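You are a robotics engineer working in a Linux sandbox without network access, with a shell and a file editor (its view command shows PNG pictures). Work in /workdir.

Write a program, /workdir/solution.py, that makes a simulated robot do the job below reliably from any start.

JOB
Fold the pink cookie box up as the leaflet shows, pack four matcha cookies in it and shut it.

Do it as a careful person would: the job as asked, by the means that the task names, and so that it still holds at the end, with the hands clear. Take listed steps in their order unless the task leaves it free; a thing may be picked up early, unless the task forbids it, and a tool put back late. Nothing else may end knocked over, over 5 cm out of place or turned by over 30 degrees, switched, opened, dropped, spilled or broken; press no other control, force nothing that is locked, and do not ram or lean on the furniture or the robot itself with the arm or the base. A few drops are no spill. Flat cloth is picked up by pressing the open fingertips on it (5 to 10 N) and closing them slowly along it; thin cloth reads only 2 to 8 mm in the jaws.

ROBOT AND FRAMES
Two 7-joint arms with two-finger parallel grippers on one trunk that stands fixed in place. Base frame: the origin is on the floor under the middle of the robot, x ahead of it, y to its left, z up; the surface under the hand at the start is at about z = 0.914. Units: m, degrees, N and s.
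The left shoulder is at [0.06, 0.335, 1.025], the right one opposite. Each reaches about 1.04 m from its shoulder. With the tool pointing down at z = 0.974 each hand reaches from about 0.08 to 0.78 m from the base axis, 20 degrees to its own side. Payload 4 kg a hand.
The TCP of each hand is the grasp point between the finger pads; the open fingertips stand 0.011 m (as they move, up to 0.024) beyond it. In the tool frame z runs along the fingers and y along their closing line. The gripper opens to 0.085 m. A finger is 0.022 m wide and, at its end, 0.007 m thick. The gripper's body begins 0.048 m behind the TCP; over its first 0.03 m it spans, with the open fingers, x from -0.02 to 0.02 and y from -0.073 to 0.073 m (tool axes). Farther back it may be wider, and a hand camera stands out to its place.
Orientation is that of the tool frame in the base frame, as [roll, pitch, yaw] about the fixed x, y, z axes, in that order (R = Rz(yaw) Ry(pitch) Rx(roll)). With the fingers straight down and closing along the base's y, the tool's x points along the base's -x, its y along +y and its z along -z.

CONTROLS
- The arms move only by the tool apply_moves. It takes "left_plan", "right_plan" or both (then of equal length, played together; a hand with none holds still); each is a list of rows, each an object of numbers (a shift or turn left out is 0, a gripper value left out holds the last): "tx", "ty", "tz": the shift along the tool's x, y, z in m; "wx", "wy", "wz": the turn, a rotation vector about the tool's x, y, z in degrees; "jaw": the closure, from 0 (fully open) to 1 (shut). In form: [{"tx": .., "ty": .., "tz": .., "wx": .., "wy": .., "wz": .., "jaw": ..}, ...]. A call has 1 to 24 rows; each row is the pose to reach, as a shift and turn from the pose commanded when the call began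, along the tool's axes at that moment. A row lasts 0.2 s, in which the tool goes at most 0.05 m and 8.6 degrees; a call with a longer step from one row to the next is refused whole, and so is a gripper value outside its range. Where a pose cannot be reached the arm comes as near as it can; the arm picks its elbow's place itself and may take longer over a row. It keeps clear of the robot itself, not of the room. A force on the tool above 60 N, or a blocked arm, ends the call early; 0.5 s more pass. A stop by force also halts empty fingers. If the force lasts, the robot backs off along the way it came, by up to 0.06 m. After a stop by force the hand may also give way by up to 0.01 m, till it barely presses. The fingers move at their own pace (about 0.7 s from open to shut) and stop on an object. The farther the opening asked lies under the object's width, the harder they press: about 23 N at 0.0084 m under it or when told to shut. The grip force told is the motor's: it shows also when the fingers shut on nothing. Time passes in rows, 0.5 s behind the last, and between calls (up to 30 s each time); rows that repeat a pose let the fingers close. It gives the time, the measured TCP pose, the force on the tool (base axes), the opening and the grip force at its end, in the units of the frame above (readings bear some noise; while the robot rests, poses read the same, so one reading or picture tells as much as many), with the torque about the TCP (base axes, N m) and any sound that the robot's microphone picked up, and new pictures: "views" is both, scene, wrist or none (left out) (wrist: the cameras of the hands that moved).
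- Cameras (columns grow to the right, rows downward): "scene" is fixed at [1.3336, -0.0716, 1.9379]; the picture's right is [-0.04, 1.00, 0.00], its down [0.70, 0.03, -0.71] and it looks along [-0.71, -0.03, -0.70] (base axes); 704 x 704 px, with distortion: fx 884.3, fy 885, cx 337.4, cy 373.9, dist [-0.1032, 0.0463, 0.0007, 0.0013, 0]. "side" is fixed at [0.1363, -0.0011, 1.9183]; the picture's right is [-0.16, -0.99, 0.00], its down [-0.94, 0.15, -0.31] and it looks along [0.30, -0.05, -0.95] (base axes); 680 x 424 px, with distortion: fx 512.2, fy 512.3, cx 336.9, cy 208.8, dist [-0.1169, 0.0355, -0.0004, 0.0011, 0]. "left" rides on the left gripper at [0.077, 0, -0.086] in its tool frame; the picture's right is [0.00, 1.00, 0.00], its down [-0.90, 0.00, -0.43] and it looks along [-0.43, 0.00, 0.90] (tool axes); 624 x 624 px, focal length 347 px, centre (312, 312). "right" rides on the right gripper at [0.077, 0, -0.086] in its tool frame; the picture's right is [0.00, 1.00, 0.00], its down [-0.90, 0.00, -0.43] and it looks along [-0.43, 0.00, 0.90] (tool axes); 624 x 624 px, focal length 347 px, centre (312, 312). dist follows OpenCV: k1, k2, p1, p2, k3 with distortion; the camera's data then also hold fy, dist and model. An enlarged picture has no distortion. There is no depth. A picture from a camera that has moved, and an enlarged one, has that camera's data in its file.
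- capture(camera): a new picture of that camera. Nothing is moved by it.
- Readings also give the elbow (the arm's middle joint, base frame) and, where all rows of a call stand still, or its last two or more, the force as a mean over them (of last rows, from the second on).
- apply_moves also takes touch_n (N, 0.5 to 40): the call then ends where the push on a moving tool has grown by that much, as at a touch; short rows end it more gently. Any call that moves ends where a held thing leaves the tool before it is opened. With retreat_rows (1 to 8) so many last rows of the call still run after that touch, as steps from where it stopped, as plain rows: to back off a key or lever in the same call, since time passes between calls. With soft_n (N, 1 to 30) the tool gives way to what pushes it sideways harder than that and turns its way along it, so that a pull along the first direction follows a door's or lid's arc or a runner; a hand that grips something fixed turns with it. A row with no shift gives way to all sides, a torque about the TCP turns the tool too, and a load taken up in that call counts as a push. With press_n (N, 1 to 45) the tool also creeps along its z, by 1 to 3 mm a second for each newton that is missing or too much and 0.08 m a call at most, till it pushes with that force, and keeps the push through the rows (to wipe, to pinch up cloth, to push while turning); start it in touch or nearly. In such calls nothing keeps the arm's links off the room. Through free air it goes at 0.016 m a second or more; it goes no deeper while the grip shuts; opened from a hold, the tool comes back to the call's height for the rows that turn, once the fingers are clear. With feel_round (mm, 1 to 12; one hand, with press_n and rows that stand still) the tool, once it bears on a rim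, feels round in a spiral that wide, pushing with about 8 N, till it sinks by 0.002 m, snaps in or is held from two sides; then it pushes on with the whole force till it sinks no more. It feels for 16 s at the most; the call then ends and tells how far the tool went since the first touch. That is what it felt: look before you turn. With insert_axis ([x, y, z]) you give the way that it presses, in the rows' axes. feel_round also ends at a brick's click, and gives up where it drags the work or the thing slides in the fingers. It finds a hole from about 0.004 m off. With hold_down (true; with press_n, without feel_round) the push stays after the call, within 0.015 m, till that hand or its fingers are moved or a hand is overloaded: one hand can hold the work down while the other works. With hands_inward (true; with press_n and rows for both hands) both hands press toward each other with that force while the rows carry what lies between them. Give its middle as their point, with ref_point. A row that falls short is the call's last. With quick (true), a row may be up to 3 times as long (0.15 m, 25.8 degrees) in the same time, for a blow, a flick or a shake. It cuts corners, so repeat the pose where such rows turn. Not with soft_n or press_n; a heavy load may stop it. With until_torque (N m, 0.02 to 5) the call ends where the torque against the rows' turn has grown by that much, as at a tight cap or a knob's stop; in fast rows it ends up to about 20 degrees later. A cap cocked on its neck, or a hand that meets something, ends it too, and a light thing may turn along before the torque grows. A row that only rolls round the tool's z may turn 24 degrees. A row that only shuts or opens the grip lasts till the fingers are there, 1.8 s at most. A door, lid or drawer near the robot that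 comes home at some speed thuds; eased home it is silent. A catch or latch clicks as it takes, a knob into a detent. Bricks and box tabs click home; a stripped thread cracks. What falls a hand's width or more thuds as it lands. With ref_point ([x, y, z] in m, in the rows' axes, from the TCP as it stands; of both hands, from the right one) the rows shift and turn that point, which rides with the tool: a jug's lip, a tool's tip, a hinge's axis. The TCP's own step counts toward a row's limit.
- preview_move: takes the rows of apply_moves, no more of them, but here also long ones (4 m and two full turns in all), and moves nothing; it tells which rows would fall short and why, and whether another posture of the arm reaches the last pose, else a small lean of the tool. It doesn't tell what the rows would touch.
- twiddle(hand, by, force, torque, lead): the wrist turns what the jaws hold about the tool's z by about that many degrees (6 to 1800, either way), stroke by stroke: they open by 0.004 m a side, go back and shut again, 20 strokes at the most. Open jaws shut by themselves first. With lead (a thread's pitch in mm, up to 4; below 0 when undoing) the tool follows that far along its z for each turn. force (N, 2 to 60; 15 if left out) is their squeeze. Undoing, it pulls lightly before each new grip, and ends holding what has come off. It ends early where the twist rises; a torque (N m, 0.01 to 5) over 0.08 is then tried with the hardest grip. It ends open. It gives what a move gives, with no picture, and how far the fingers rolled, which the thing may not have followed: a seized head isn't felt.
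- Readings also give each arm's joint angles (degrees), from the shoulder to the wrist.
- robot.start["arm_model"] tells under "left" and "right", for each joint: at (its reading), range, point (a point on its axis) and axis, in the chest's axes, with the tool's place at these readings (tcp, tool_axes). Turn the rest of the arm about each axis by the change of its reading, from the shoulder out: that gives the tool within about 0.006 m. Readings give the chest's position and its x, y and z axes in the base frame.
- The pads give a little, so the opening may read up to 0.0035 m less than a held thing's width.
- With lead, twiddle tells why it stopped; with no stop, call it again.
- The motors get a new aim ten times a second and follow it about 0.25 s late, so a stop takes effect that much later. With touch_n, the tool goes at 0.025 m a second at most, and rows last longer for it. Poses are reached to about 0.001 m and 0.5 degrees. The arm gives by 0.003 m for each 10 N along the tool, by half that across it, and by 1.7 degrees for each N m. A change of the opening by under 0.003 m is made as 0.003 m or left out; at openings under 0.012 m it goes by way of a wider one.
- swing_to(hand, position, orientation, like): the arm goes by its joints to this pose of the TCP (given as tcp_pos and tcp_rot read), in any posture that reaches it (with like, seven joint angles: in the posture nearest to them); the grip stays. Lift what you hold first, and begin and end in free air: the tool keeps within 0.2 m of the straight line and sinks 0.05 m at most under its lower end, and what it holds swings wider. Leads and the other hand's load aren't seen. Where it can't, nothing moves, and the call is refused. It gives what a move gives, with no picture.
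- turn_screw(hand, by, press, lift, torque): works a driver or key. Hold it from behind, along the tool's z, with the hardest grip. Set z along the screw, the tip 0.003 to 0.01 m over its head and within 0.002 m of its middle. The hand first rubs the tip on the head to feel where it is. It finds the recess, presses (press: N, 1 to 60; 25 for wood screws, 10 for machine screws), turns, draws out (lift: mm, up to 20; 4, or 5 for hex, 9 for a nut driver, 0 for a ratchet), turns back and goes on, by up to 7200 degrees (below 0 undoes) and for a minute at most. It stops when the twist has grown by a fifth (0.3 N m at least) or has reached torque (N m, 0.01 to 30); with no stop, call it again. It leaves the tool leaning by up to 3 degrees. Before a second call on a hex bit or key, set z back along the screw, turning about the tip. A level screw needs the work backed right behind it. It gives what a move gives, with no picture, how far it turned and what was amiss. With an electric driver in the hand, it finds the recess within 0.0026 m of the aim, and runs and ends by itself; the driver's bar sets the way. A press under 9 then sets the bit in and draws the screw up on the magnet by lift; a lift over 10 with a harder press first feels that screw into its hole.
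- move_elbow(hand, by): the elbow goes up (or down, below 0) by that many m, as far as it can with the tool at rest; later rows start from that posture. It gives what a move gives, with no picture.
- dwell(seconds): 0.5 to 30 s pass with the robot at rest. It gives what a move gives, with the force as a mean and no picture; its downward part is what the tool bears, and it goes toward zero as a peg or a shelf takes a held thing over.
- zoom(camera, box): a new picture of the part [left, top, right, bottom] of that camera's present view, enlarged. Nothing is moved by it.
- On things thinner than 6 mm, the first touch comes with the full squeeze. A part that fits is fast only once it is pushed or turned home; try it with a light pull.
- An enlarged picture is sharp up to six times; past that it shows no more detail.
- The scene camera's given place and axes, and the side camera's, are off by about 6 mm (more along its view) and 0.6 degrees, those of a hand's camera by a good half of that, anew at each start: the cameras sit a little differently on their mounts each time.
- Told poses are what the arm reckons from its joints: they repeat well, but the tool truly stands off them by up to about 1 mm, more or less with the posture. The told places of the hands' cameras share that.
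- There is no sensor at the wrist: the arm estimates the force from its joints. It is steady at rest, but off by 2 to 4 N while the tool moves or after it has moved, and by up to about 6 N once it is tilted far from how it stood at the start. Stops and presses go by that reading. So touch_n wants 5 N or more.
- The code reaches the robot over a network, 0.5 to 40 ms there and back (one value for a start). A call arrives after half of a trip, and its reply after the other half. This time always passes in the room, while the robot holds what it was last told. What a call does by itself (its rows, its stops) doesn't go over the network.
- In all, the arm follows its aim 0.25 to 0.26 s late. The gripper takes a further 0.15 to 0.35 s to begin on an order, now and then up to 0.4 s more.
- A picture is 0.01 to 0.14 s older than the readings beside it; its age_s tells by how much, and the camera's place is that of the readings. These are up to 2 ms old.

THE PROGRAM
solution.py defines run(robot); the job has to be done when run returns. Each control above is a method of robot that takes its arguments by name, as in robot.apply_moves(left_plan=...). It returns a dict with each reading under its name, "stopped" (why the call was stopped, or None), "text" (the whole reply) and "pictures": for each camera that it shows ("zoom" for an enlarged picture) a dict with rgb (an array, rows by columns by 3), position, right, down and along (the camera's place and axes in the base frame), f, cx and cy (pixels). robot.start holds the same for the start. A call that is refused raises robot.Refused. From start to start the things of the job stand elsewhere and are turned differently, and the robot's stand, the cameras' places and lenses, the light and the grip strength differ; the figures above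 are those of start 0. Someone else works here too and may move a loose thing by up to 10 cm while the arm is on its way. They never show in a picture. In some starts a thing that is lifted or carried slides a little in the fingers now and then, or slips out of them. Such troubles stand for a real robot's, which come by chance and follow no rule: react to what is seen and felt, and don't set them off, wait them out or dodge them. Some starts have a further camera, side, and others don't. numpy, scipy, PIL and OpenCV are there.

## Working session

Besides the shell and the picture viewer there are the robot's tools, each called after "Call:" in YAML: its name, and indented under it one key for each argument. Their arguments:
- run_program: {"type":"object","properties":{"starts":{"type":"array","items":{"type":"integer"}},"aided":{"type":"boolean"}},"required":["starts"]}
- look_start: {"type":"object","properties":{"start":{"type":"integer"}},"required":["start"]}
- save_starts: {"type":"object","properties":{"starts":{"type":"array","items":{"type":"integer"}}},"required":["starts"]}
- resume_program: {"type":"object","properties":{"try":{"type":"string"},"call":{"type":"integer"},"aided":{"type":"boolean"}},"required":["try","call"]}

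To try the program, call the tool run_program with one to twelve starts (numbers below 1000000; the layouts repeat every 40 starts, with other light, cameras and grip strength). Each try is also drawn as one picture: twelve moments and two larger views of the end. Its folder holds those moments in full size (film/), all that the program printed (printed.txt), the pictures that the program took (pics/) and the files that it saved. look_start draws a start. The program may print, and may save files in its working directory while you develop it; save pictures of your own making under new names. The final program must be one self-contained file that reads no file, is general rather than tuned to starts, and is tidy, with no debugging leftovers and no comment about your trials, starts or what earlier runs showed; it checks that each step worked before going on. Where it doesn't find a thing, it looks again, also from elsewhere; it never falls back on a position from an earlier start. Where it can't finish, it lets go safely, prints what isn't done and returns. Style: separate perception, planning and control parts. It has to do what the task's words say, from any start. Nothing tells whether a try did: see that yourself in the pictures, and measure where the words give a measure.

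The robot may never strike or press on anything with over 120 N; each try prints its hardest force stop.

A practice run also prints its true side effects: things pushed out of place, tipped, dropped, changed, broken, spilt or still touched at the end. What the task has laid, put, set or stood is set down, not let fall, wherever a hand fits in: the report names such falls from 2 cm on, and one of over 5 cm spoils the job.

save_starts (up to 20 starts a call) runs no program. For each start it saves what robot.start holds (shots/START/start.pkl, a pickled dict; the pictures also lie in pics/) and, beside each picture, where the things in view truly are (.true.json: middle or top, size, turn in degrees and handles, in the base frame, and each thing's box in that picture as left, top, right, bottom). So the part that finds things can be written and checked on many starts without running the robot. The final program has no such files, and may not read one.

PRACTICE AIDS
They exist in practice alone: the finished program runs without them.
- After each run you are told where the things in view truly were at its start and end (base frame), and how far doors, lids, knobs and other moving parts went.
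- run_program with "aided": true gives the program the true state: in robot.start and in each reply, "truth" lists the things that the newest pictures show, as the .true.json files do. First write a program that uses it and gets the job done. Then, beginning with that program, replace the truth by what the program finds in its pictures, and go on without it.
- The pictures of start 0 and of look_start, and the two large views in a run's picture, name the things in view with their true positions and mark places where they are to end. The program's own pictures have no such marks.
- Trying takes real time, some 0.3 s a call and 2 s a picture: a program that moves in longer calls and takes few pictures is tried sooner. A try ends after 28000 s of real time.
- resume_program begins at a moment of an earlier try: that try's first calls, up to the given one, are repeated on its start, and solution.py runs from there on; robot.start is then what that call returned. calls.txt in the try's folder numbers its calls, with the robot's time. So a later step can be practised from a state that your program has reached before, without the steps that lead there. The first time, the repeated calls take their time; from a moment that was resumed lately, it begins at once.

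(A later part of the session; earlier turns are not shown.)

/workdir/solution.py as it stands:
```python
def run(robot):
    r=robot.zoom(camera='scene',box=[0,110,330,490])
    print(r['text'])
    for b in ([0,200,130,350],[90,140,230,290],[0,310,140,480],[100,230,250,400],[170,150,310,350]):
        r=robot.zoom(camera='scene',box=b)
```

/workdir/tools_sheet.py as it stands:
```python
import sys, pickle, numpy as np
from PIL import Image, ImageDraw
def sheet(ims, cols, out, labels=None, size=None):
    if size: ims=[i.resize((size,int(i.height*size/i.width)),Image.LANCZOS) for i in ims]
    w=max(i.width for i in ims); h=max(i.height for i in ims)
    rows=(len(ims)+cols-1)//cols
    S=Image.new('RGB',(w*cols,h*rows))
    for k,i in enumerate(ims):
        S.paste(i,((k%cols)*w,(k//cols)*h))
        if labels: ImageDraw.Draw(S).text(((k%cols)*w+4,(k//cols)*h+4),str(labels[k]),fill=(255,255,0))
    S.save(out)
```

View /workdir/runs/003_start1/pics/001_zoom.png

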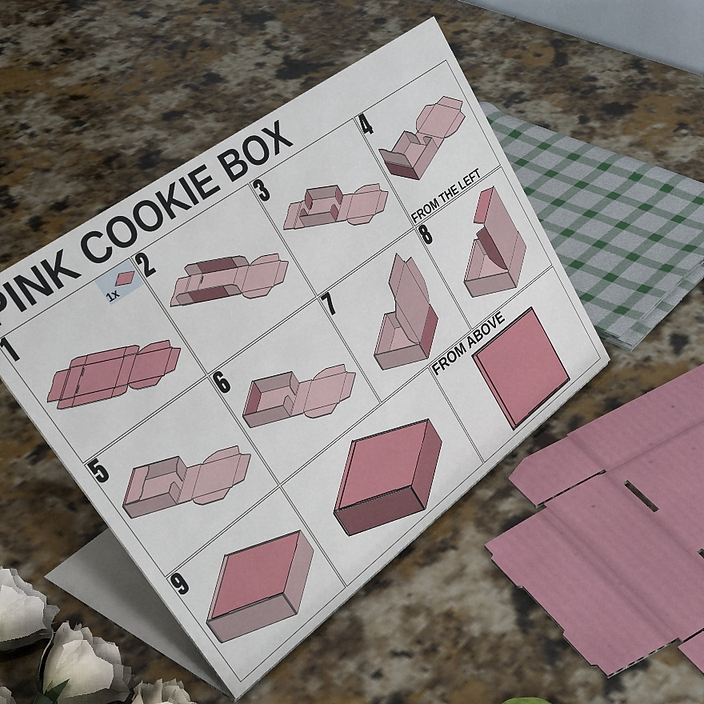

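View /workdir/runs/002_start0/pics/001_zoom.png

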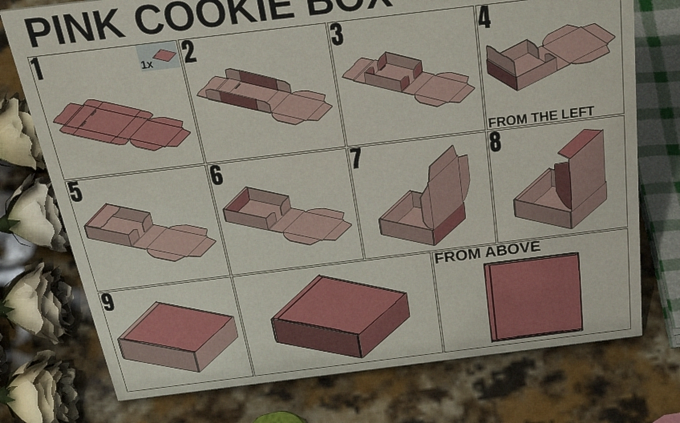

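View /workdir/v/a.png

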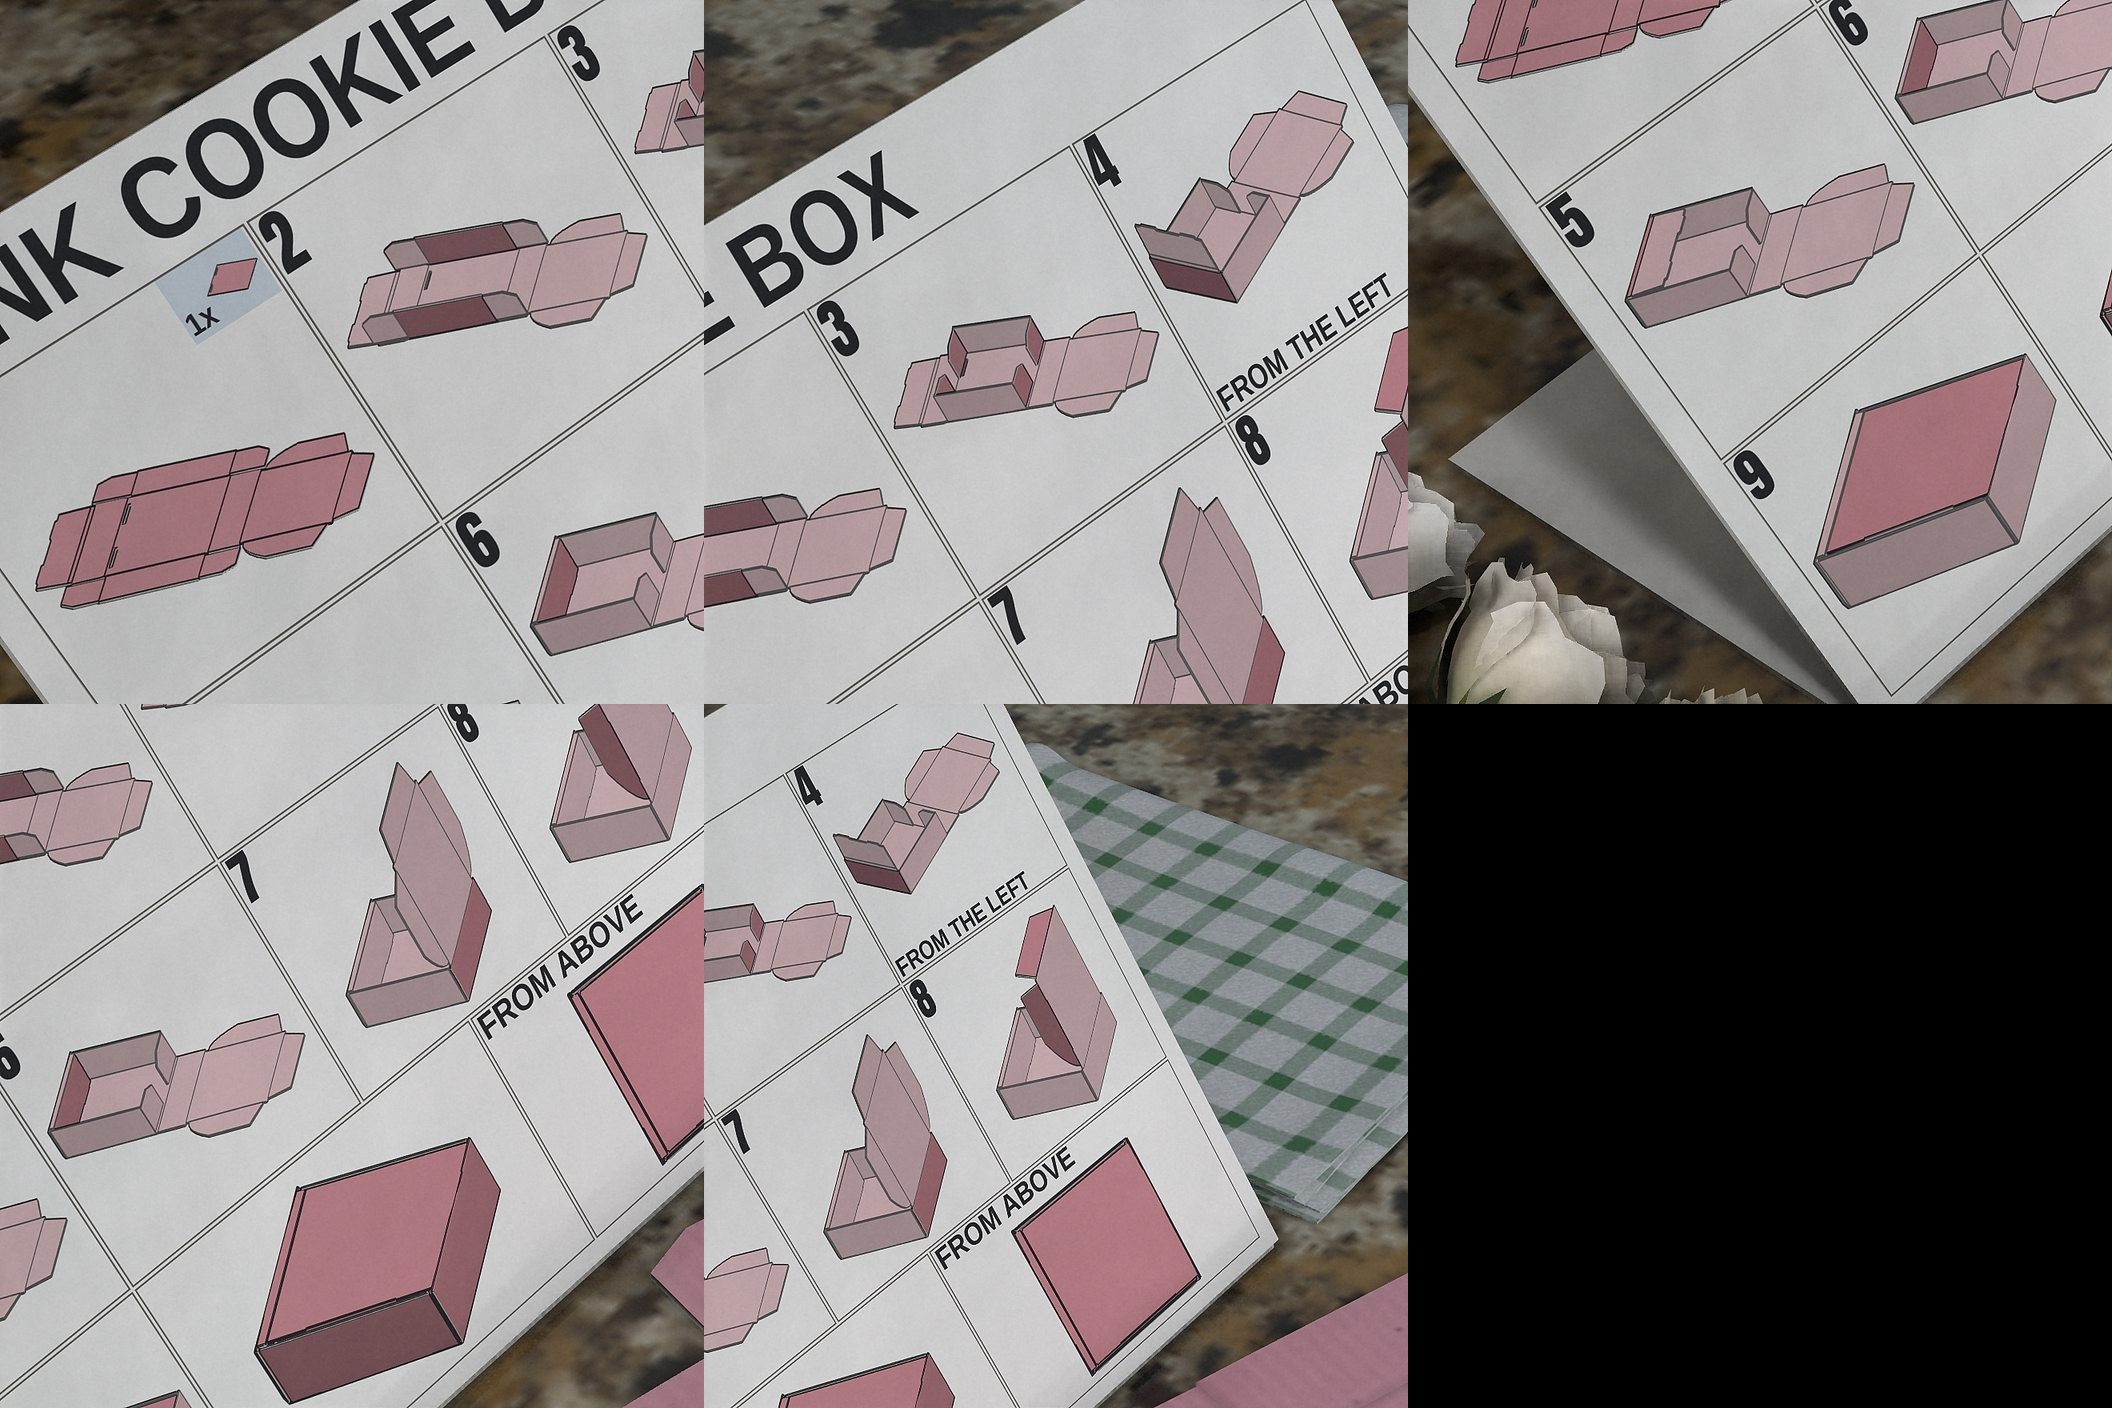

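View /workdir/runs/003_start1/film.png

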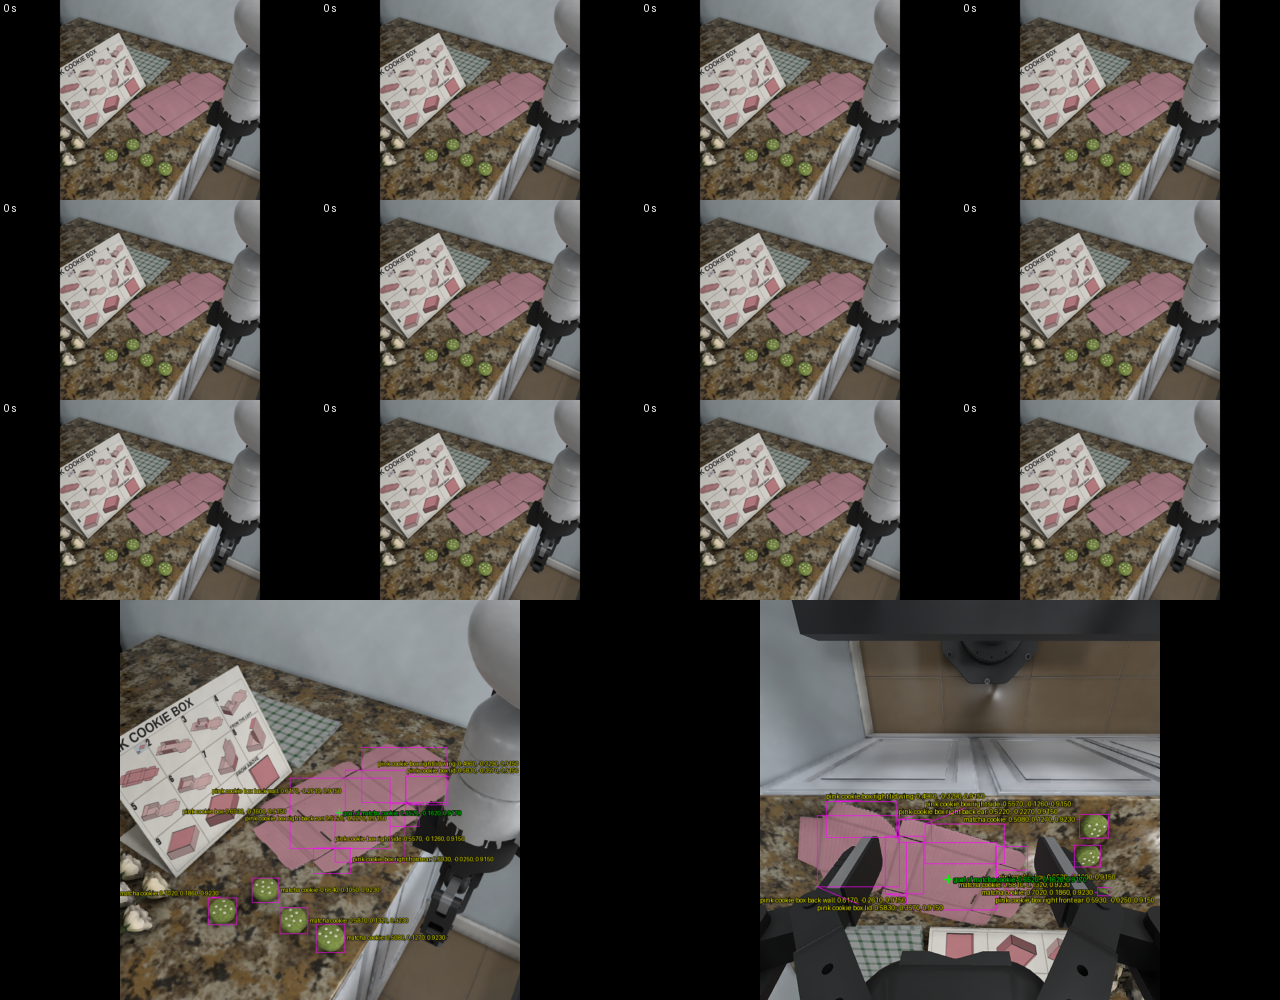

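View /workdir/v/a.png

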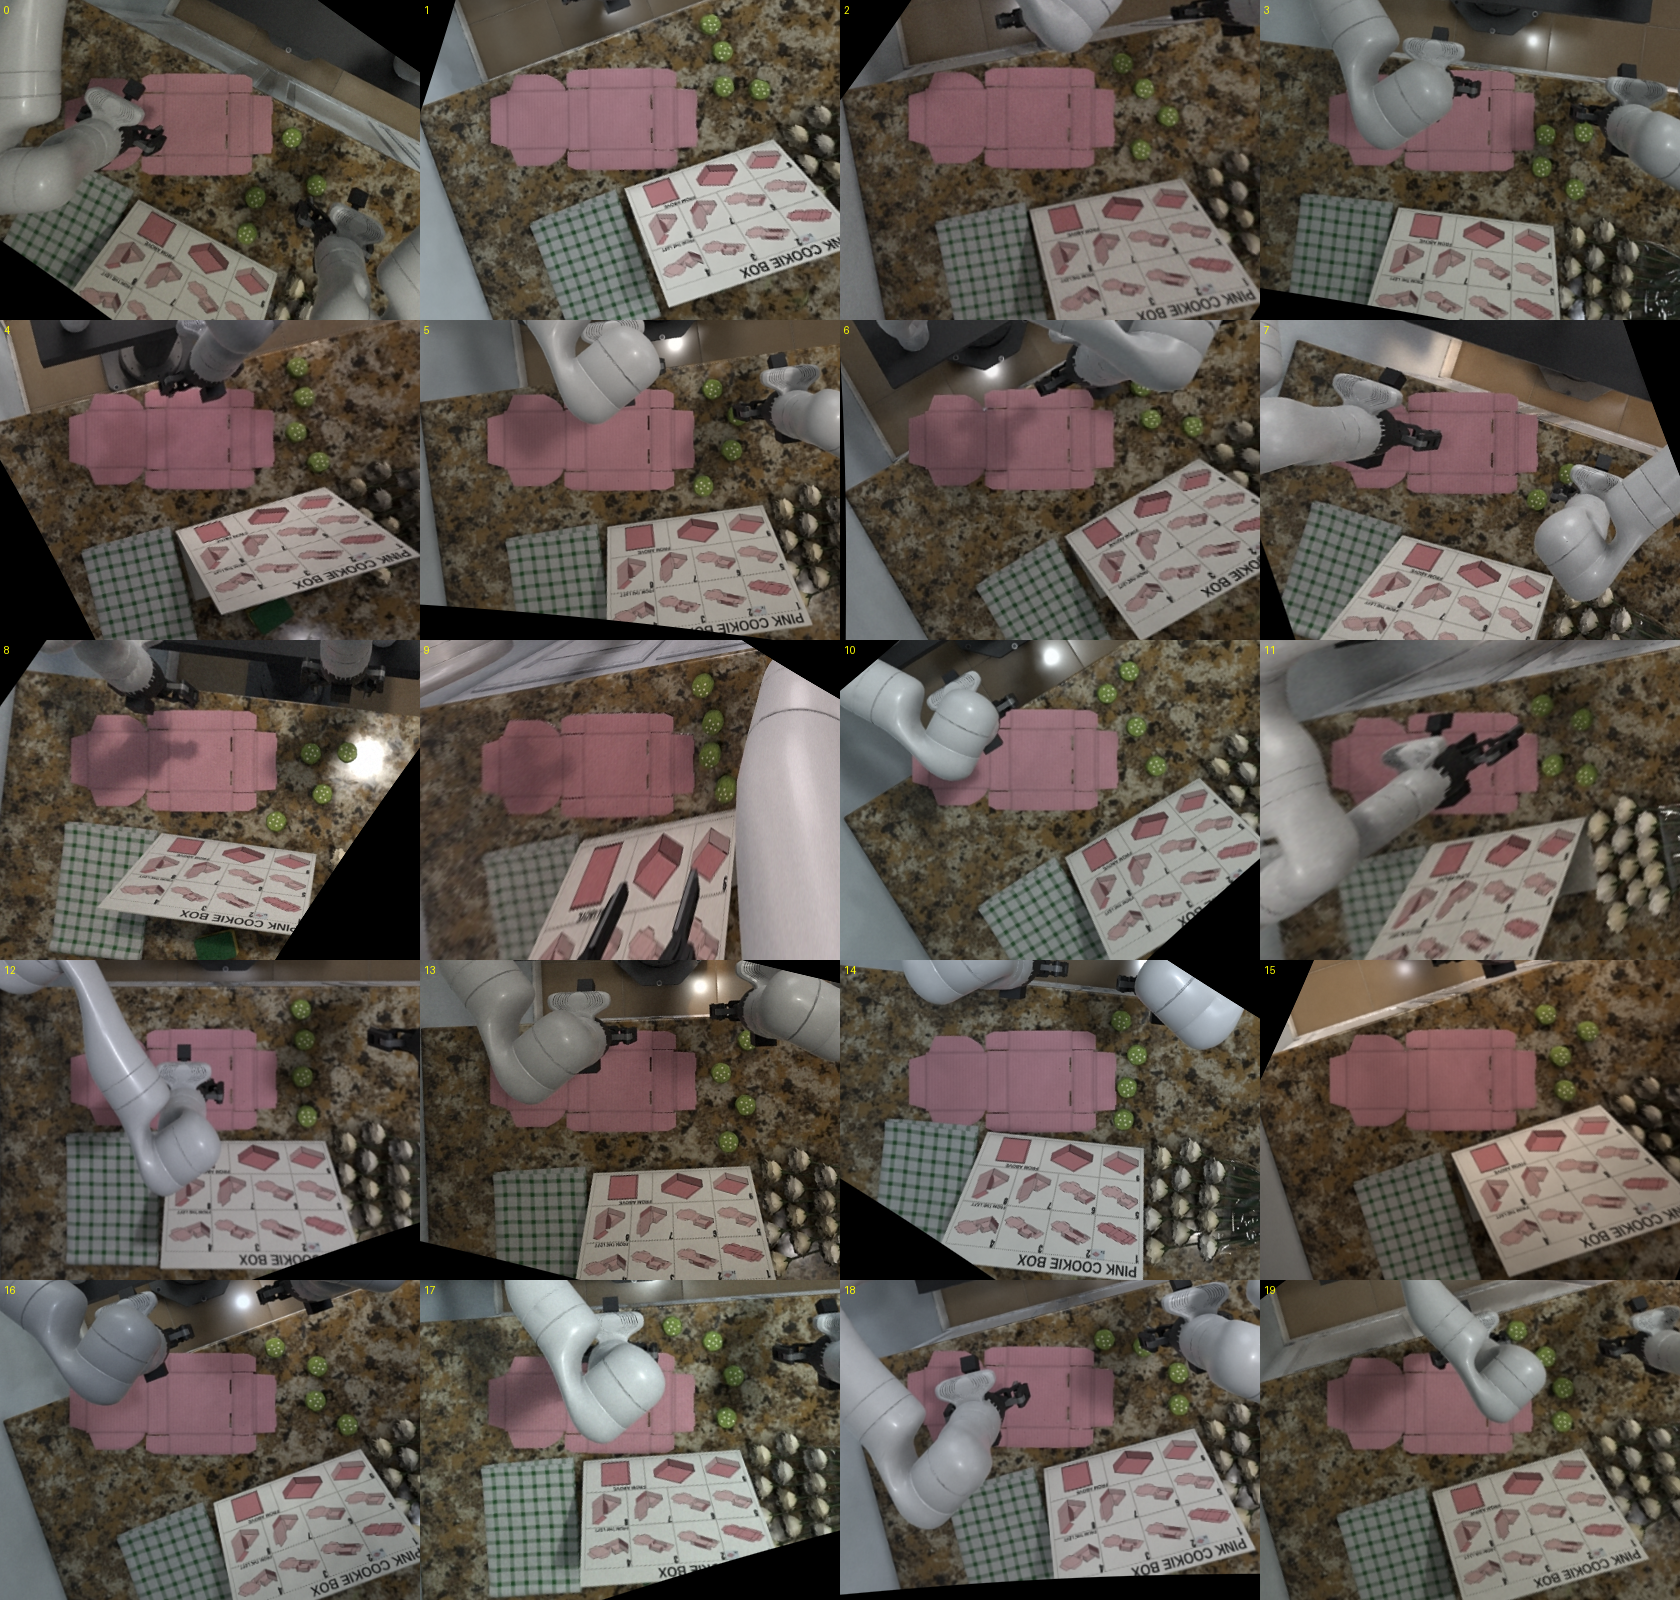

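```bash
cd /workdir; mkdir -p dev; cat > dev/lib.py <<'EOF'
import numpy as np, json, time
from scipy.spatial.transform import Rotation as Rot, Slerp
np.set_printoptions(precision=4,suppress=True,linewidth=200)
def unit(v): v=np.asarray(v,float); return v/np.linalg.norm(v)
def rot(axis,deg): return Rot.from_rotvec(unit(axis)*np.radians(deg)).as_matrix()
DOWN=np.diag([-1.,1.,-1.])
def RX(a): return rot([1,0,0],a)
def RY(a): return rot([0,1,0],a)
def RZ(a): return rot([0,0,1],a)
class Rig:
    def __init__(s,robot):
        s.robot=robot; s.last=robot.start; s.cmd={}; s.truth={}
        for h in ('left','right'): s.sync(h)
        s.note(robot.start)
    def note(s,r):
        s.last=r
        for t in r.get('truth',[]) or []:
            s.truth[t['name'].replace('pink cookie box','').strip() or 'box']=t
    def meas(s,h): return np.array(s.last[h+'_tcp_pos']),Rot.from_euler('xyz',s.last[h+'_tcp_rot'],degrees=True).as_matrix()
    def sync(s,h): s.cmd[h]=s.meas(h)
    def line(s,a,b,n):
        rv=Rot.from_matrix(a[1].T@b[1]).as_rotvec()
        return [(a[0]+(b[0]-a[0])*k/n,a[1]@Rot.from_rotvec(rv*k/n).as_matrix()) for k in range(1,n+1)]
    def need(s,a,b,step,turn):
        return max(1,int(np.ceil(max(np.linalg.norm(a[0]-b[0])/step,np.degrees(Rot.from_matrix(a[1].T@b[1]).magnitude())/turn)-1e-6)))
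    def go(s,left=None,right=None,jl=None,jr=None,step=0.04,turn=8,hold=0,**kw):
        way={h:(w if isinstance(w,list) else [w]) for h,w in (('left',left),('right',right)) if w is not None}
        jaw={'left':jl,'right':jr}
        for h in jaw:
            if jaw[h] is not None and h not in way: way[h]=[s.cmd[h]]
        m=max(len(w) for w in way.values())
        for h in way: way[h]=[s.cmd[h]]+way[h]+[way[h][-1]]*(m-len(way[h]))
        rows={h:[] for h in way}
        for i in range(m):
            n=max(s.need(w[i],w[i+1],step,turn) for w in way.values())
            for h,w in way.items(): rows[h]+=s.line(w[i],w[i+1],n)
        for h in rows: rows[h]+=[rows[h][-1]]*hold
        N=len(next(iter(rows.values())))
        for k in range(0,N,24):
            args=dict(kw)
            if k+24<N: args.pop('views',None)
            for h in rows:
                p0,R0=s.cmd[h]; out=[]
                for p,R in rows[h][k:k+24]:
                    t=R0.T@(p-p0); w=np.degrees(Rot.from_matrix(R0.T@R).as_rotvec())
                    d=dict(zip(('tx','ty','tz','wx','wy','wz'),map(float,[*t,*w])))
                    if jaw[h] is not None: d['jaw']=float(jaw[h])
                    out.append(d)
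                args[h+'_plan']=out
            r=s.robot.apply_moves(**args); s.note(r)
            for h in rows: s.cmd[h]=rows[h][min(k+24,N)-1]
            if r['stopped'] or 'press_n' in kw or 'soft_n' in kw:
                if r['stopped']: print('STOP',r['stopped'])
                for h in rows: s.sync(h)
                if r['stopped']: break
            for h in rows:
                e=np.linalg.norm(s.meas(h)[0]-s.cmd[h][0]); a=np.degrees(Rot.from_matrix(s.meas(h)[1].T@s.cmd[h][1]).magnitude())
                if e>0.005 or a>3:
                    print('OFF',h,round(e*1000,1),round(a,1),[l for l in r['text'].split('\n') if not l.startswith(('left_','right_','chest','time'))]); s.sync(h)
        return r
    def frame(s):
        b=s.truth['box']; th=b['yaw']-180
        s.c=np.array([*b['centre'][:2],0.914]); s.B=RZ(th)
    def P(s,x,y,z,R=np.eye(3),tip=0.0):
        Rw=s.B@R@DOWN
        return (s.c+s.B@np.array([x,y,z])/1000-Rw[:,2]*tip/1000,Rw)
    def local(s,h,tip=0.0):
        p,R=s.meas(h); return s.B.T@(p+R[:,2]*tip/1000-s.c)*1000
    def show(s,tag=''):
        r=s.last
        print(tag,'t=%.1f'%r['time_s'],*['%s %s F%s o%.1f'%(h[0].upper(),np.round(s.local(h),1),np.round(s.B.T@np.array(r[h+'_force']),1),r[h+'_opening']*1000) for h in ('left','right')])
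        if r.get('truth'):
            out=[]
            for t in r['truth']:
                n=t['name'].replace('pink cookie box','').strip()
                if 'now' in t: out.append('%s=%d'%(''.join(w[0] for w in n.split()) if ' ' in n else n,t['now']))
                elif n=='': out.append('box%s y%d t%d'%(np.round(s.B.T@(np.array(t['centre'])-s.c)*1000).astype(int),t['yaw'],t['tilt']))
            print('    ',' '.join(sorted(out)))
    def snap(s,cam='scene',tag=None):
        r=s.robot.capture(camera=cam); tr=r.get('truth')
        s.last={**s.last,'truth':tr}; s.note(s.last)
        if tag: s.show(tag)
        return r['pictures'][cam]
EOF
cat > mk.sh <<'EOF'
#!/bin/bash
cat dev/lib.py - > solution.py
EOF
chmod +x mk.sh; ./mk.sh <<'EOF'
def run(robot):
    t0=time.time()
    g=Rig(robot); g.frame()
    print(robot.start.keys())
    r=g.go(left=g.P(0,400,250),right=g.P(20,-60,260,RY(20)),jr=0,views='both'); print(r['text']); g.show('a'); print(g.cmd, time.time()-t0)
    r=robot.zoom(camera='right',box=[100,150,400,450]); print(r.keys())
    for y in (120,0,-120,-240):
        r=g.go(right=g.P(10,y,120,RY(25)),views='wrist'); g.show('b')
    r=g.go(right=g.P(0,0,100),left=g.P(0,400,100),jr=1,hold=3); g.show('c')
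    r=g.go(right=g.P(0,0,30),hold=0); g.show('c')
    r=g.go(right=g.P(0,0,5),touch_n=5,step=0.002); g.show('touch'); print(r['text'])
    r=robot.dwell(seconds=0.5); g.note(r); g.show('dw')
    r=g.go(right=g.P(0,0,100),hold=0); g.show('c')
    print(time.time()-t0)
EOF
```

```text
(no output)
```

Call:
run_program:
  starts: [8]
  aided: true

```text
start 8: the program ran to its end; ended at 13 s after 11 calls; force stops 0; side effects: none; picture: runs/004_start8/film.png
truly, at the start (base frame, m): pink cookie box middle [0.527, -0.097, 0.915], turned -173.0 degrees; matcha cookie middle [0.478, 0.173, 0.923], turned 11.0 degrees; pink cookie box inside top [0.527, -0.099, 0.917], turned -173.0 degrees; matcha cookie middle [0.656, 0.108, 0.923], turned 101.0 degrees; matcha cookie middle [0.575, 0.214, 0.923], turned 64.0 degrees; matcha cookie middle [0.464, 0.263, 0.923], turned -75.0 degrees; pink cookie box right side middle [0.426, -0.109, 0.915], turned to -0.0 degrees (shut 90.0, open 0.0); pink cookie box right back ear middle [0.438, -0.215, 0.915], turned to 0.0 degrees (shut 90.0, open 0.0); pink cookie box right front ear middle [0.414, -0.002, 0.915], turned to -0.0 degrees (shut 90.0, open 0.0); pink cookie box back wall middle [0.539, -0.203, 0.915], turned to -0.0 degrees (shut 90.0, open 0.0); pink cookie box front wall middle [0.515, 0.009, 0.915], turned to -0.0 degrees (shut 90.0, open 0.0); pink cookie box wall top middle [0.512, 0.037, 0.915], turned to -0.0 degrees (shut 90.0, open 0.0); pink cookie box left side middle [0.628, -0.086, 0.915], turned to -0.0 degrees (shut 90.0, open 0.0); pink cookie box inner wall middle [0.508, 0.065, 0.915], turned to 0.0 degrees (shut 90.0, open 0.0); pink cookie box left back ear middle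 [0.64, -0.191, 0.915], turned to 0.0 degrees (shut 90.0, open 0.0); pink cookie box right lid wing middle [0.461, -0.318, 0.915], turned to 0.0 degrees (shut 90.0, open 0.0)
truly, at the end (base frame, m): pink cookie box middle [0.527, -0.097, 0.915], turned -173.0 degrees; matcha cookie middle [0.478, 0.173, 0.923], turned 11.0 degrees; pink cookie box inside top [0.527, -0.099, 0.917], turned -173.0 degrees; matcha cookie middle [0.656, 0.108, 0.923], turned 101.0 degrees; matcha cookie middle [0.575, 0.214, 0.923], turned 64.0 degrees; matcha cookie middle [0.464, 0.263, 0.923], turned -75.0 degrees; pink cookie box right side middle [0.426, -0.109, 0.916], turned to 0.0 degrees (shut 90.0, open 0.0); pink cookie box left side middle [0.628, -0.086, 0.916], turned to 0.0 degrees (shut 90.0, open 0.0); pink cookie box front wall middle [0.515, 0.009, 0.915], turned to -0.0 degrees (shut 90.0, open 0.0); pink cookie box back wall middle [0.539, -0.203, 0.916], turned to 0.0 degrees (shut 90.0, open 0.0); pink cookie box wall top middle [0.512, 0.037, 0.915], turned to -0.0 degrees (shut 90.0, open 0.0); pink cookie box right front ear middle [0.414, -0.002, 0.916], turned to -0.0 degrees (shut 90.0, open 0.0); pink cookie box left front ear middle [0.616, 0.021, 0.916], turned to -0.0 degrees (shut 90.0, open 0.0); pink cookie box right back ear middle [0.438, -0.215, 0.916], turned to 0.0 degrees (shut 90.0, open 0.0); pink cookie box left back ear middle [0.64, -0.191, 0.916], turned to 0.0 degrees (shut 90.0, open 0.0); pink cookie box inner wall middle [0.508, 0.065, 0.915], turned to -0.0 degrees (shut 90.0, open 0.0)
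truly, parts that move: pink cookie box right side turns from 90 (shut) to 0 (open) degrees: -0 at the start, -0 to -0 on the way, 0 at the end; pink cookie box right back ear turns from 90 (shut) to 0 (open) degrees: 0 at the start, 0 to 0 on the way, 0 at the end; pink cookie box right front ear turns from 90 (shut) to 0 (open) degrees: -0 at the start, -0 to -0 on the way, -0 at the end; pink cookie box back wall turns from 90 (shut) to 0 (open) degrees: -0 at the start, -0 to -0 on the way, 0 at the end; pink cookie box front wall turns from 90 (shut) to 0 (open) degrees: -0 at the start, -0 to -0 on the way, -0 at the end; pink cookie box wall top turns from 90 (shut) to 0 (open) degrees: -0 at the start, -0 to -0 on the way, -0 at the end; pink cookie box left side turns from 90 (shut) to 0 (open) degrees: -0 at the start, -0 to -0 on the way, 0 at the end; pink cookie box inner wall turns from 90 (shut) to 0 (open) degrees: 0 at the start, 0 to 0 on the way, -0 at the end
0.4 -0.4] o85.3
     box[0 0 1] y-173 t0 bw=0 fw=0 lbe=0 lf=0 lid=0 llw=0 ls=0 rbe=0 rlw=0 rs=0
OFF right 39.8 0.4 ['right hand out of reach, approached as far as the arm can: row 3 (row 3: joint 6, 7 at its end (1 is at the shoulder); short by 0.04 m and 0.0 degrees)', "right joints allow a turn about the tool's z of: [360.0, 0.0]"]
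b t=6.8 L [-22.1 385.1 248.8] F[ 1.1 -0.  -1. ] o85.3 R [   9.1 -200.2  118.4] F[-1.2  1.1 -0.5] o85.3
     box[0 0 1] y-173 t0 bw=0 fw=0 lbe=0 lf=0 lid=0 llw=0 ls=0 rbe=0 rlw=0 rs=0
c t=9.1 L [  0.3 400.6 100.3] F[ 1.8 -1.3 -0.9] o85.3 R [-0.1  0.7 99.4] F[ 0.4 -0.1  0.4] o0.0
     box[0 0 1] y-173 t0 bw=0 fw=0 iw=0 lbe=0 lfe=0 ls=0 rbe=0 rfe=0 rs=0 wt=0
c t=10.0 L [  0.4 400.6 100.4] F[ 1.8 -1.2 -1.2] o85.3 R [ 0.3  0.3 29.7] F[0.7 1.1 0.6] o0.0
     box[0 0 1] y-173 t0 bw=0 fw=0 iw=0 lbe=0 lfe=0 ls=0 rbe=0 rfe=0 rs=0 wt=0
STOP stopped in row 5 (right hand): the force on the tool changed by as much as was asked; the commanded pose now lies on the row's line, as far along as the tool got
touch t=11.4 L [  0.4 400.6 100.3] F[ 1.7 -1.2 -1.2] o85.3 R [ 0.4 -0.1 26.4] F[0.6 0.6 1.9] o0.0
     box[0 0 1] y-173 t0 bw=0 fw=0 iw=0 lbe=0 lfe=0 ls=0 rbe=0 rfe=0 rs=0 wt=0
time_s: 11.4
left_tcp_pos: [0.4786, 0.3007, 1.0143]
left_tcp_rot: [179.7, 0.3, -172.9]
left_force: [1.8, -1.0, -1.2]
left_ft_torque: [0.1, 0.37, -0.02]
left_opening: 0.0853
left_grip_force: 0.0
left_joint angles: [-38.9, 31.8, -68.9, 91.0, 30.6, 78.1, 139.4]
left_elbow: [0.2228, 0.474, 1.385]
right_tcp_pos: [0.5274, -0.0971, 0.9404]
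right_tcp_rot: [-180.0, 0.2, -173.1]
right_force: [0.5, 0.7, 1.9]
right_ft_torque: [-0.13, -0.05, 0.14]
right_opening: 0.0
right_grip_force: 16.3
right_joint angles: [12.0, 36.2, -25.0, 79.2, 15.7, 67.9, 148.2]
right_elbow: [0.3021, -0.2836, 1.3659]
right joints allow a turn about the tool's z of: [360.0, -60.0]
chest position: [0.0001, -0.0001, 1.0248]
chest axes: [[1.0, 0.0, 0.0], [0.0, 1.0, 0.0], [0.0, 0.0, 1.0]]
stopped in row 5 (right hand): the force on the tool changed by as much as was asked; the commanded pose now lies on the row's line, as far along as the tool got
dw t=12.4 L [  0.4 400.7 100.3] F[ 1.7 -1.2 -1.2] o85.3 R [ 0.4 -0.  26.5] F[0.7 0.4 1.6] o0.0
     box[0 0 1] y-173 t0 bw=0 fw=0 iw=0 lbe=0 lfe=0 ls=0 rbe=0 rfe=0 rs=0 wt=0
c t=13.4 L [  0.5 400.6 100.3] F[ 1.9 -1.1 -1.3] o85.3 R [ -0.2   0.5 100. ] F[ 1.1 -1.2 -0.7] o0.0
     box[0 0 1] y-173 t0 bw=0 fw=0 iw=0 lbe=0 lfe=0 ls=0 rbe=0 rfe=0 rs=0 wt=0
14.819583892822266
```

```bash
cd /workdir; d=$(ls -d runs/* | tail -1); cat $d/calls.txt | cut -c1-200; ls $d/pics $d/film; cat $d/printed.txt
```

```text
1 1.8 s apply_moves
2 1.9 s zoom
3 2.8 s apply_moves
4 3.8 s apply_moves
5 5.3 s apply_moves
6 6.8 s apply_moves
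7 9.1 s apply_moves
8 10.0 s apply_moves
9 11.4 s apply_moves
10 12.4 s dwell
11 13.4 s apply_moves
runs/004_start8/film:
00_0s.png
01_0s.png
02_2s.png
03_2s.png
04_2s.png
05_2s.png
06_9s.png
07_9s.png
08_9s.png
09_9s.png
10_13s.png
11_13s.png

runs/004_start8/pics:
000_left.json
000_left.png
000_right.json
000_right.png
000_scene.json
000_scene.png
000_side.json
000_side.png
001_left.json
001_left.png
001_right.json
001_right.png
001_scene.json
001_scene.png
002_zoom.json
002_zoom.png
003_right.json
003_right.png
004_right.json
004_right.png
005_right.json
005_right.png
006_right.json
006_right.png
dict_keys(['stopped', 'text', 'time_s', 'left_tcp_pos', 'left_tcp_rot', 'left_force', 'left_ft_torque', 'left_opening', 'left_grip_force', 'left_joint angles', 'left_elbow', 'right_tcp_pos', 'right_tcp_rot', 'right_force', 'right_ft_torque', 'right_opening', 'right_grip_force', 'right_joint angles', 'right_elbow', 'chest position', 'chest axes', 'truth', 'pictures', 'arm_model'])
OFF left 26.8 1.9 ['right hand out of reach, approached as far as the arm can: row 3 (row 3: joint 6 at its end (1 is at the shoulder); short by 0.023 m and 4.0 degrees)', "left joints allow a turn about the tool's z of: [50.0, -340.0]", "right joints allow a turn about the tool's z of: [340.0, -20.0]"]
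OFF right 54.9 9.4 ['right hand out of reach, approached as far as the arm can: row 3 (row 3: joint 6 at its end (1 is at the shoulder); short by 0.023 m and 4.0 degrees)', "left joints allow a turn about the tool's z of: [50.0, -340.0]", "right joints allow a turn about the tool's z of: [340.0, -20.0]"]
time_s: 1.8
left_tcp_pos: [0.4583, 0.2821, 1.1628]
left_tcp_rot: [-179.8, -0.2, -174.9]
left_force: [1.4, -0.5, -2.5]
left_ft_torque: [-0.18, 0.13, -0.08]
left_opening: 0.0853
left_grip_force: 0.1
left_joint angles: [-36.4, 25.7, -73.6, 69.5, 24.9, 101.6, 144.6]
left_elbow: [0.1971, 0.4429, 1.407]
right_tcp_pos: [0.5076, -0.1342, 1.1527]
right_tcp_rot: [-179.6, -11.2, -176.3]
right_force: [-0.2, 0.3, -0.8]
right_ft_torque: [-0.05, 0.02, 0.06]
right_opening: 0.0853
right_grip_force: 0.0
right_joint angles: [19.2, 35.9, -6.7, 37.7, 0.3, 117.2, 158.8]
right_elbow: [0.294, -0.2542, 1.366]
right hand out of reach, approached as far as the arm can: row 3 (row 3: joint 6 at its end (1 is at the shoulder); short by 0.023 m and 4.0 degrees)
left joints allow a turn about the tool's z of: [50.0, -340.0]
right joints allow a turn about the tool's z of: [340.0, -20.0]
chest position: [0.0001, -0.0001, 1.0248]
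chest axes: [[1.0, 0.0, 0.0], [0.0, 1.0, 0.0], [0.0, 0.0, 1.0]]
a t=1.8 L [-22.  384.6 248.8] F[ 1.3 -0.7 -2.5] o85.3 R [-23.8 -34.6 238.7] F[-0.2  0.3 -0.8] o85.3
     box[0 0 1] y-173 t0 bw=0 fw=0 lbe=0 lfe=0 lid=0 ls=0 rbe=0 rfe=0 rs=0 wt=0
{'left': (array([0.4583, 0.2821, 1.1628]), array([[-0.996 , -0.0889, -0.0032],
       [-0.0889,  0.996 , -0.0038],
       [ 0.0035, -0.0035, -1.    ]])), 'right': (array([ 0.5076, -0.1342,  1.1527]), array([[-0.9789, -0.0659, -0.1934],
       [-0.0633,  0.9978, -0.0195],
       [ 0.1942, -0.0068, -0.9809]]))} 2.9287335872650146
dict_keys(['stopped', 'text', '2.08 times; it has an f, cx and cy of its own', 'truth', 'pictures'])
OFF right 169.0 12.6 ['right hand out of reach, approached as far as the arm can: row 1 (row 1: joint 6 at its end (1 is at the shoulder); short by 0.011 m and 1.0 degrees)', "right joints allow a turn about the tool's z of: [340.0, -20.0]"]
b t=2.8 L [-22.1 384.8 248.9] F[ 1.1 -0.9 -2.3] o85.3 R [-17.9 -11.4 222.5] F[ 0.1  0.3 -0.2] o85.3
     box[0 0 1] y-173 t0 bw=0 fw=0 iw=0 lbe=0 lfe=0 ls=0 rbe=0 rfe=0 rs=0 wt=0
OFF right 69.3 8.6 ['right hand out of reach, approached as far as the arm can: row 2 (row 2: joint 6 at its end (1 is at the shoulder); short by 0.034 m and 4.0 degrees)', "right joints allow a turn about the tool's z of: [340.0, -20.0]"]
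b t=3.8 L [-22.2 384.7 248.9] F[ 0.2 -1.4 -1.8] o85.3 R [ -8.4  -7.4 186.4] F[-0.   0.5 -0.5] o85.3
     box[0 0 1] y-173 t0 bw=0 fw=0 iw=0 lbe=0 lfe=0 ls=0 rbe=0 rfe=0 rs=0 wt=0
b t=5.3 L [-22.  385.  248.8] F[ 0.7 -0.6 -0.9] o85.3 R [   9.6 -120.7  119.1] F[-0.1  0.4 -0.4] o85.3
     box[0 0 1] y-173 t0 bw=0 fw=0 lbe=0 lf=0 lid=0 llw=0 ls=0 rbe=0 rlw=0 rs=0
OFF right 39.8 0.4 ['right hand out of reach, approached as far as the arm can: row 3 (row 3: joint 6, 7 at its end (1 is at the shoulder); short by 0.04 m and 0.0 degrees)', "right joints allow a turn about the tool's z of: [360.0, 0.0]"]
b t=6.8 L [-22.1 385.1 248.8] F[ 1.1 -0.  -1. ] o85.3 R [   9.1 -200.2  118.4] F[-1.2  1.1 -0.5] o85.3
     box[0 0 1] y-173 t0 bw=0 fw=0 lbe=0 lf=0 lid=0 llw=0 ls=0 rbe=0 rlw=0 rs=0
c t=9.1 L [  0.3 400.6 100.3] F[ 1.8 -1.3 -0.9] o85.3 R [-0.1  0.7 99.4] F[ 0.4 -0.1  0.4] o0.0
     box[0 0 1] y-173 t0 bw=0 fw=0 iw=0 lbe=0 lfe=0 ls=0 rbe=0 rfe=0 rs=0 wt=0
c t=10.0 L [  0.4 400.6 100.4] F[ 1.8 -1.2 -1.2] o85.3 R [ 0.3  0.3 29.7] F[0.7 1.1 0.6] o0.0
     box[0 0 1] y-173 t0 bw=0 fw=0 iw=0 lbe=0 lfe=0 ls=0 rbe=0 rfe=0 rs=0 wt=0
STOP stopped in row 5 (right hand): the force on the tool changed by as much as was asked; the commanded pose now lies on the row's line, as far along as the tool got
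touch t=11.4 L [  0.4 400.6 100.3] F[ 1.7 -1.2 -1.2] o85.3 R [ 0.4 -0.1 26.4] F[0.6 0.6 1.9] o0.0
     box[0 0 1] y-173 t0 bw=0 fw=0 iw=0 lbe=0 lfe=0 ls=0 rbe=0 rfe=0 rs=0 wt=0
time_s: 11.4
left_tcp_pos: [0.4786, 0.3007, 1.0143]
left_tcp_rot: [179.7, 0.3, -172.9]
left_force: [1.8, -1.0, -1.2]
left_ft_torque: [0.1, 0.37, -0.02]
left_opening: 0.0853
left_grip_force: 0.0
left_joint angles: [-38.9, 31.8, -68.9, 91.0, 30.6, 78.1, 139.4]
left_elbow: [0.2228, 0.474, 1.385]
right_tcp_pos: [0.5274, -0.0971, 0.9404]
right_tcp_rot: [-180.0, 0.2, -173.1]
right_force: [0.5, 0.7, 1.9]
right_ft_torque: [-0.13, -0.05, 0.14]
right_opening: 0.0
right_grip_force: 16.3
right_joint angles: [12.0, 36.2, -25.0, 79.2, 15.7, 67.9, 148.2]
right_elbow: [0.3021, -0.2836, 1.3659]
right joints allow a turn about the tool's z of: [360.0, -60.0]
chest position: [0.0001, -0.0001, 1.0248]
chest axes: [[1.0, 0.0, 0.0], [0.0, 1.0, 0.0], [0.0, 0.0, 1.0]]
stopped in row 5 (right hand): the force on the tool changed by as much as was asked; the commanded pose now lies on the row's line, as far along as the tool got
dw t=12.4 L [  0.4 400.7 100.3] F[ 1.7 -1.2 -1.2] o85.3 R [ 0.4 -0.  26.5] F[0.7 0.4 1.6] o0.0
     box[0 0 1] y-173 t0 bw=0 fw=0 iw=0 lbe=0 lfe=0 ls=0 rbe=0 rfe=0 rs=0 wt=0
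c t=13.4 L [  0.5 400.6 100.3] F[ 1.9 -1.1 -1.3] o85.3 R [ -0.2   0.5 100. ] F[ 1.1 -1.2 -0.7] o0.0
     box[0 0 1] y-173 t0 bw=0 fw=0 iw=0 lbe=0 lfe=0 ls=0 rbe=0 rfe=0 rs=0 wt=0
14.819583892822266
```

```bash
cd /workdir; python3 -c "
from tools_sheet import *
from rect import *
def load(f):
    c=json.load(open(f+'.json')); c['rgb']=np.array(Image.open(f+'.png').convert('RGB')); return c
c,th=truth(8)
ims=[]
for k in ('004','005'):
    cam=load(f'runs/004_start8/pics/{k}_right')
    im=ortho(cam,c,th,(-.15,.15),(-.35,.21),.0004,.917)
    im=np.clip(im*1.6,0,255).astype(np.uint8)
    I=Image.fromarray(im); D=ImageDraw.Draw(I)
    for y in range(-350,210,50): D.text(((y+350)/.4,2),str(y)); D.line([(y+350)/.4,12,(y+350)/.4,22])
    for x in range(-150,150,50): D.text((2,(x+150)/.4),str(x)); D.line([25,(x+150)/.4,35,(x+150)/.4])
    ims.append(I)
sheet(ims,1,'v/a.png')
"
```

```text
(no output)
```

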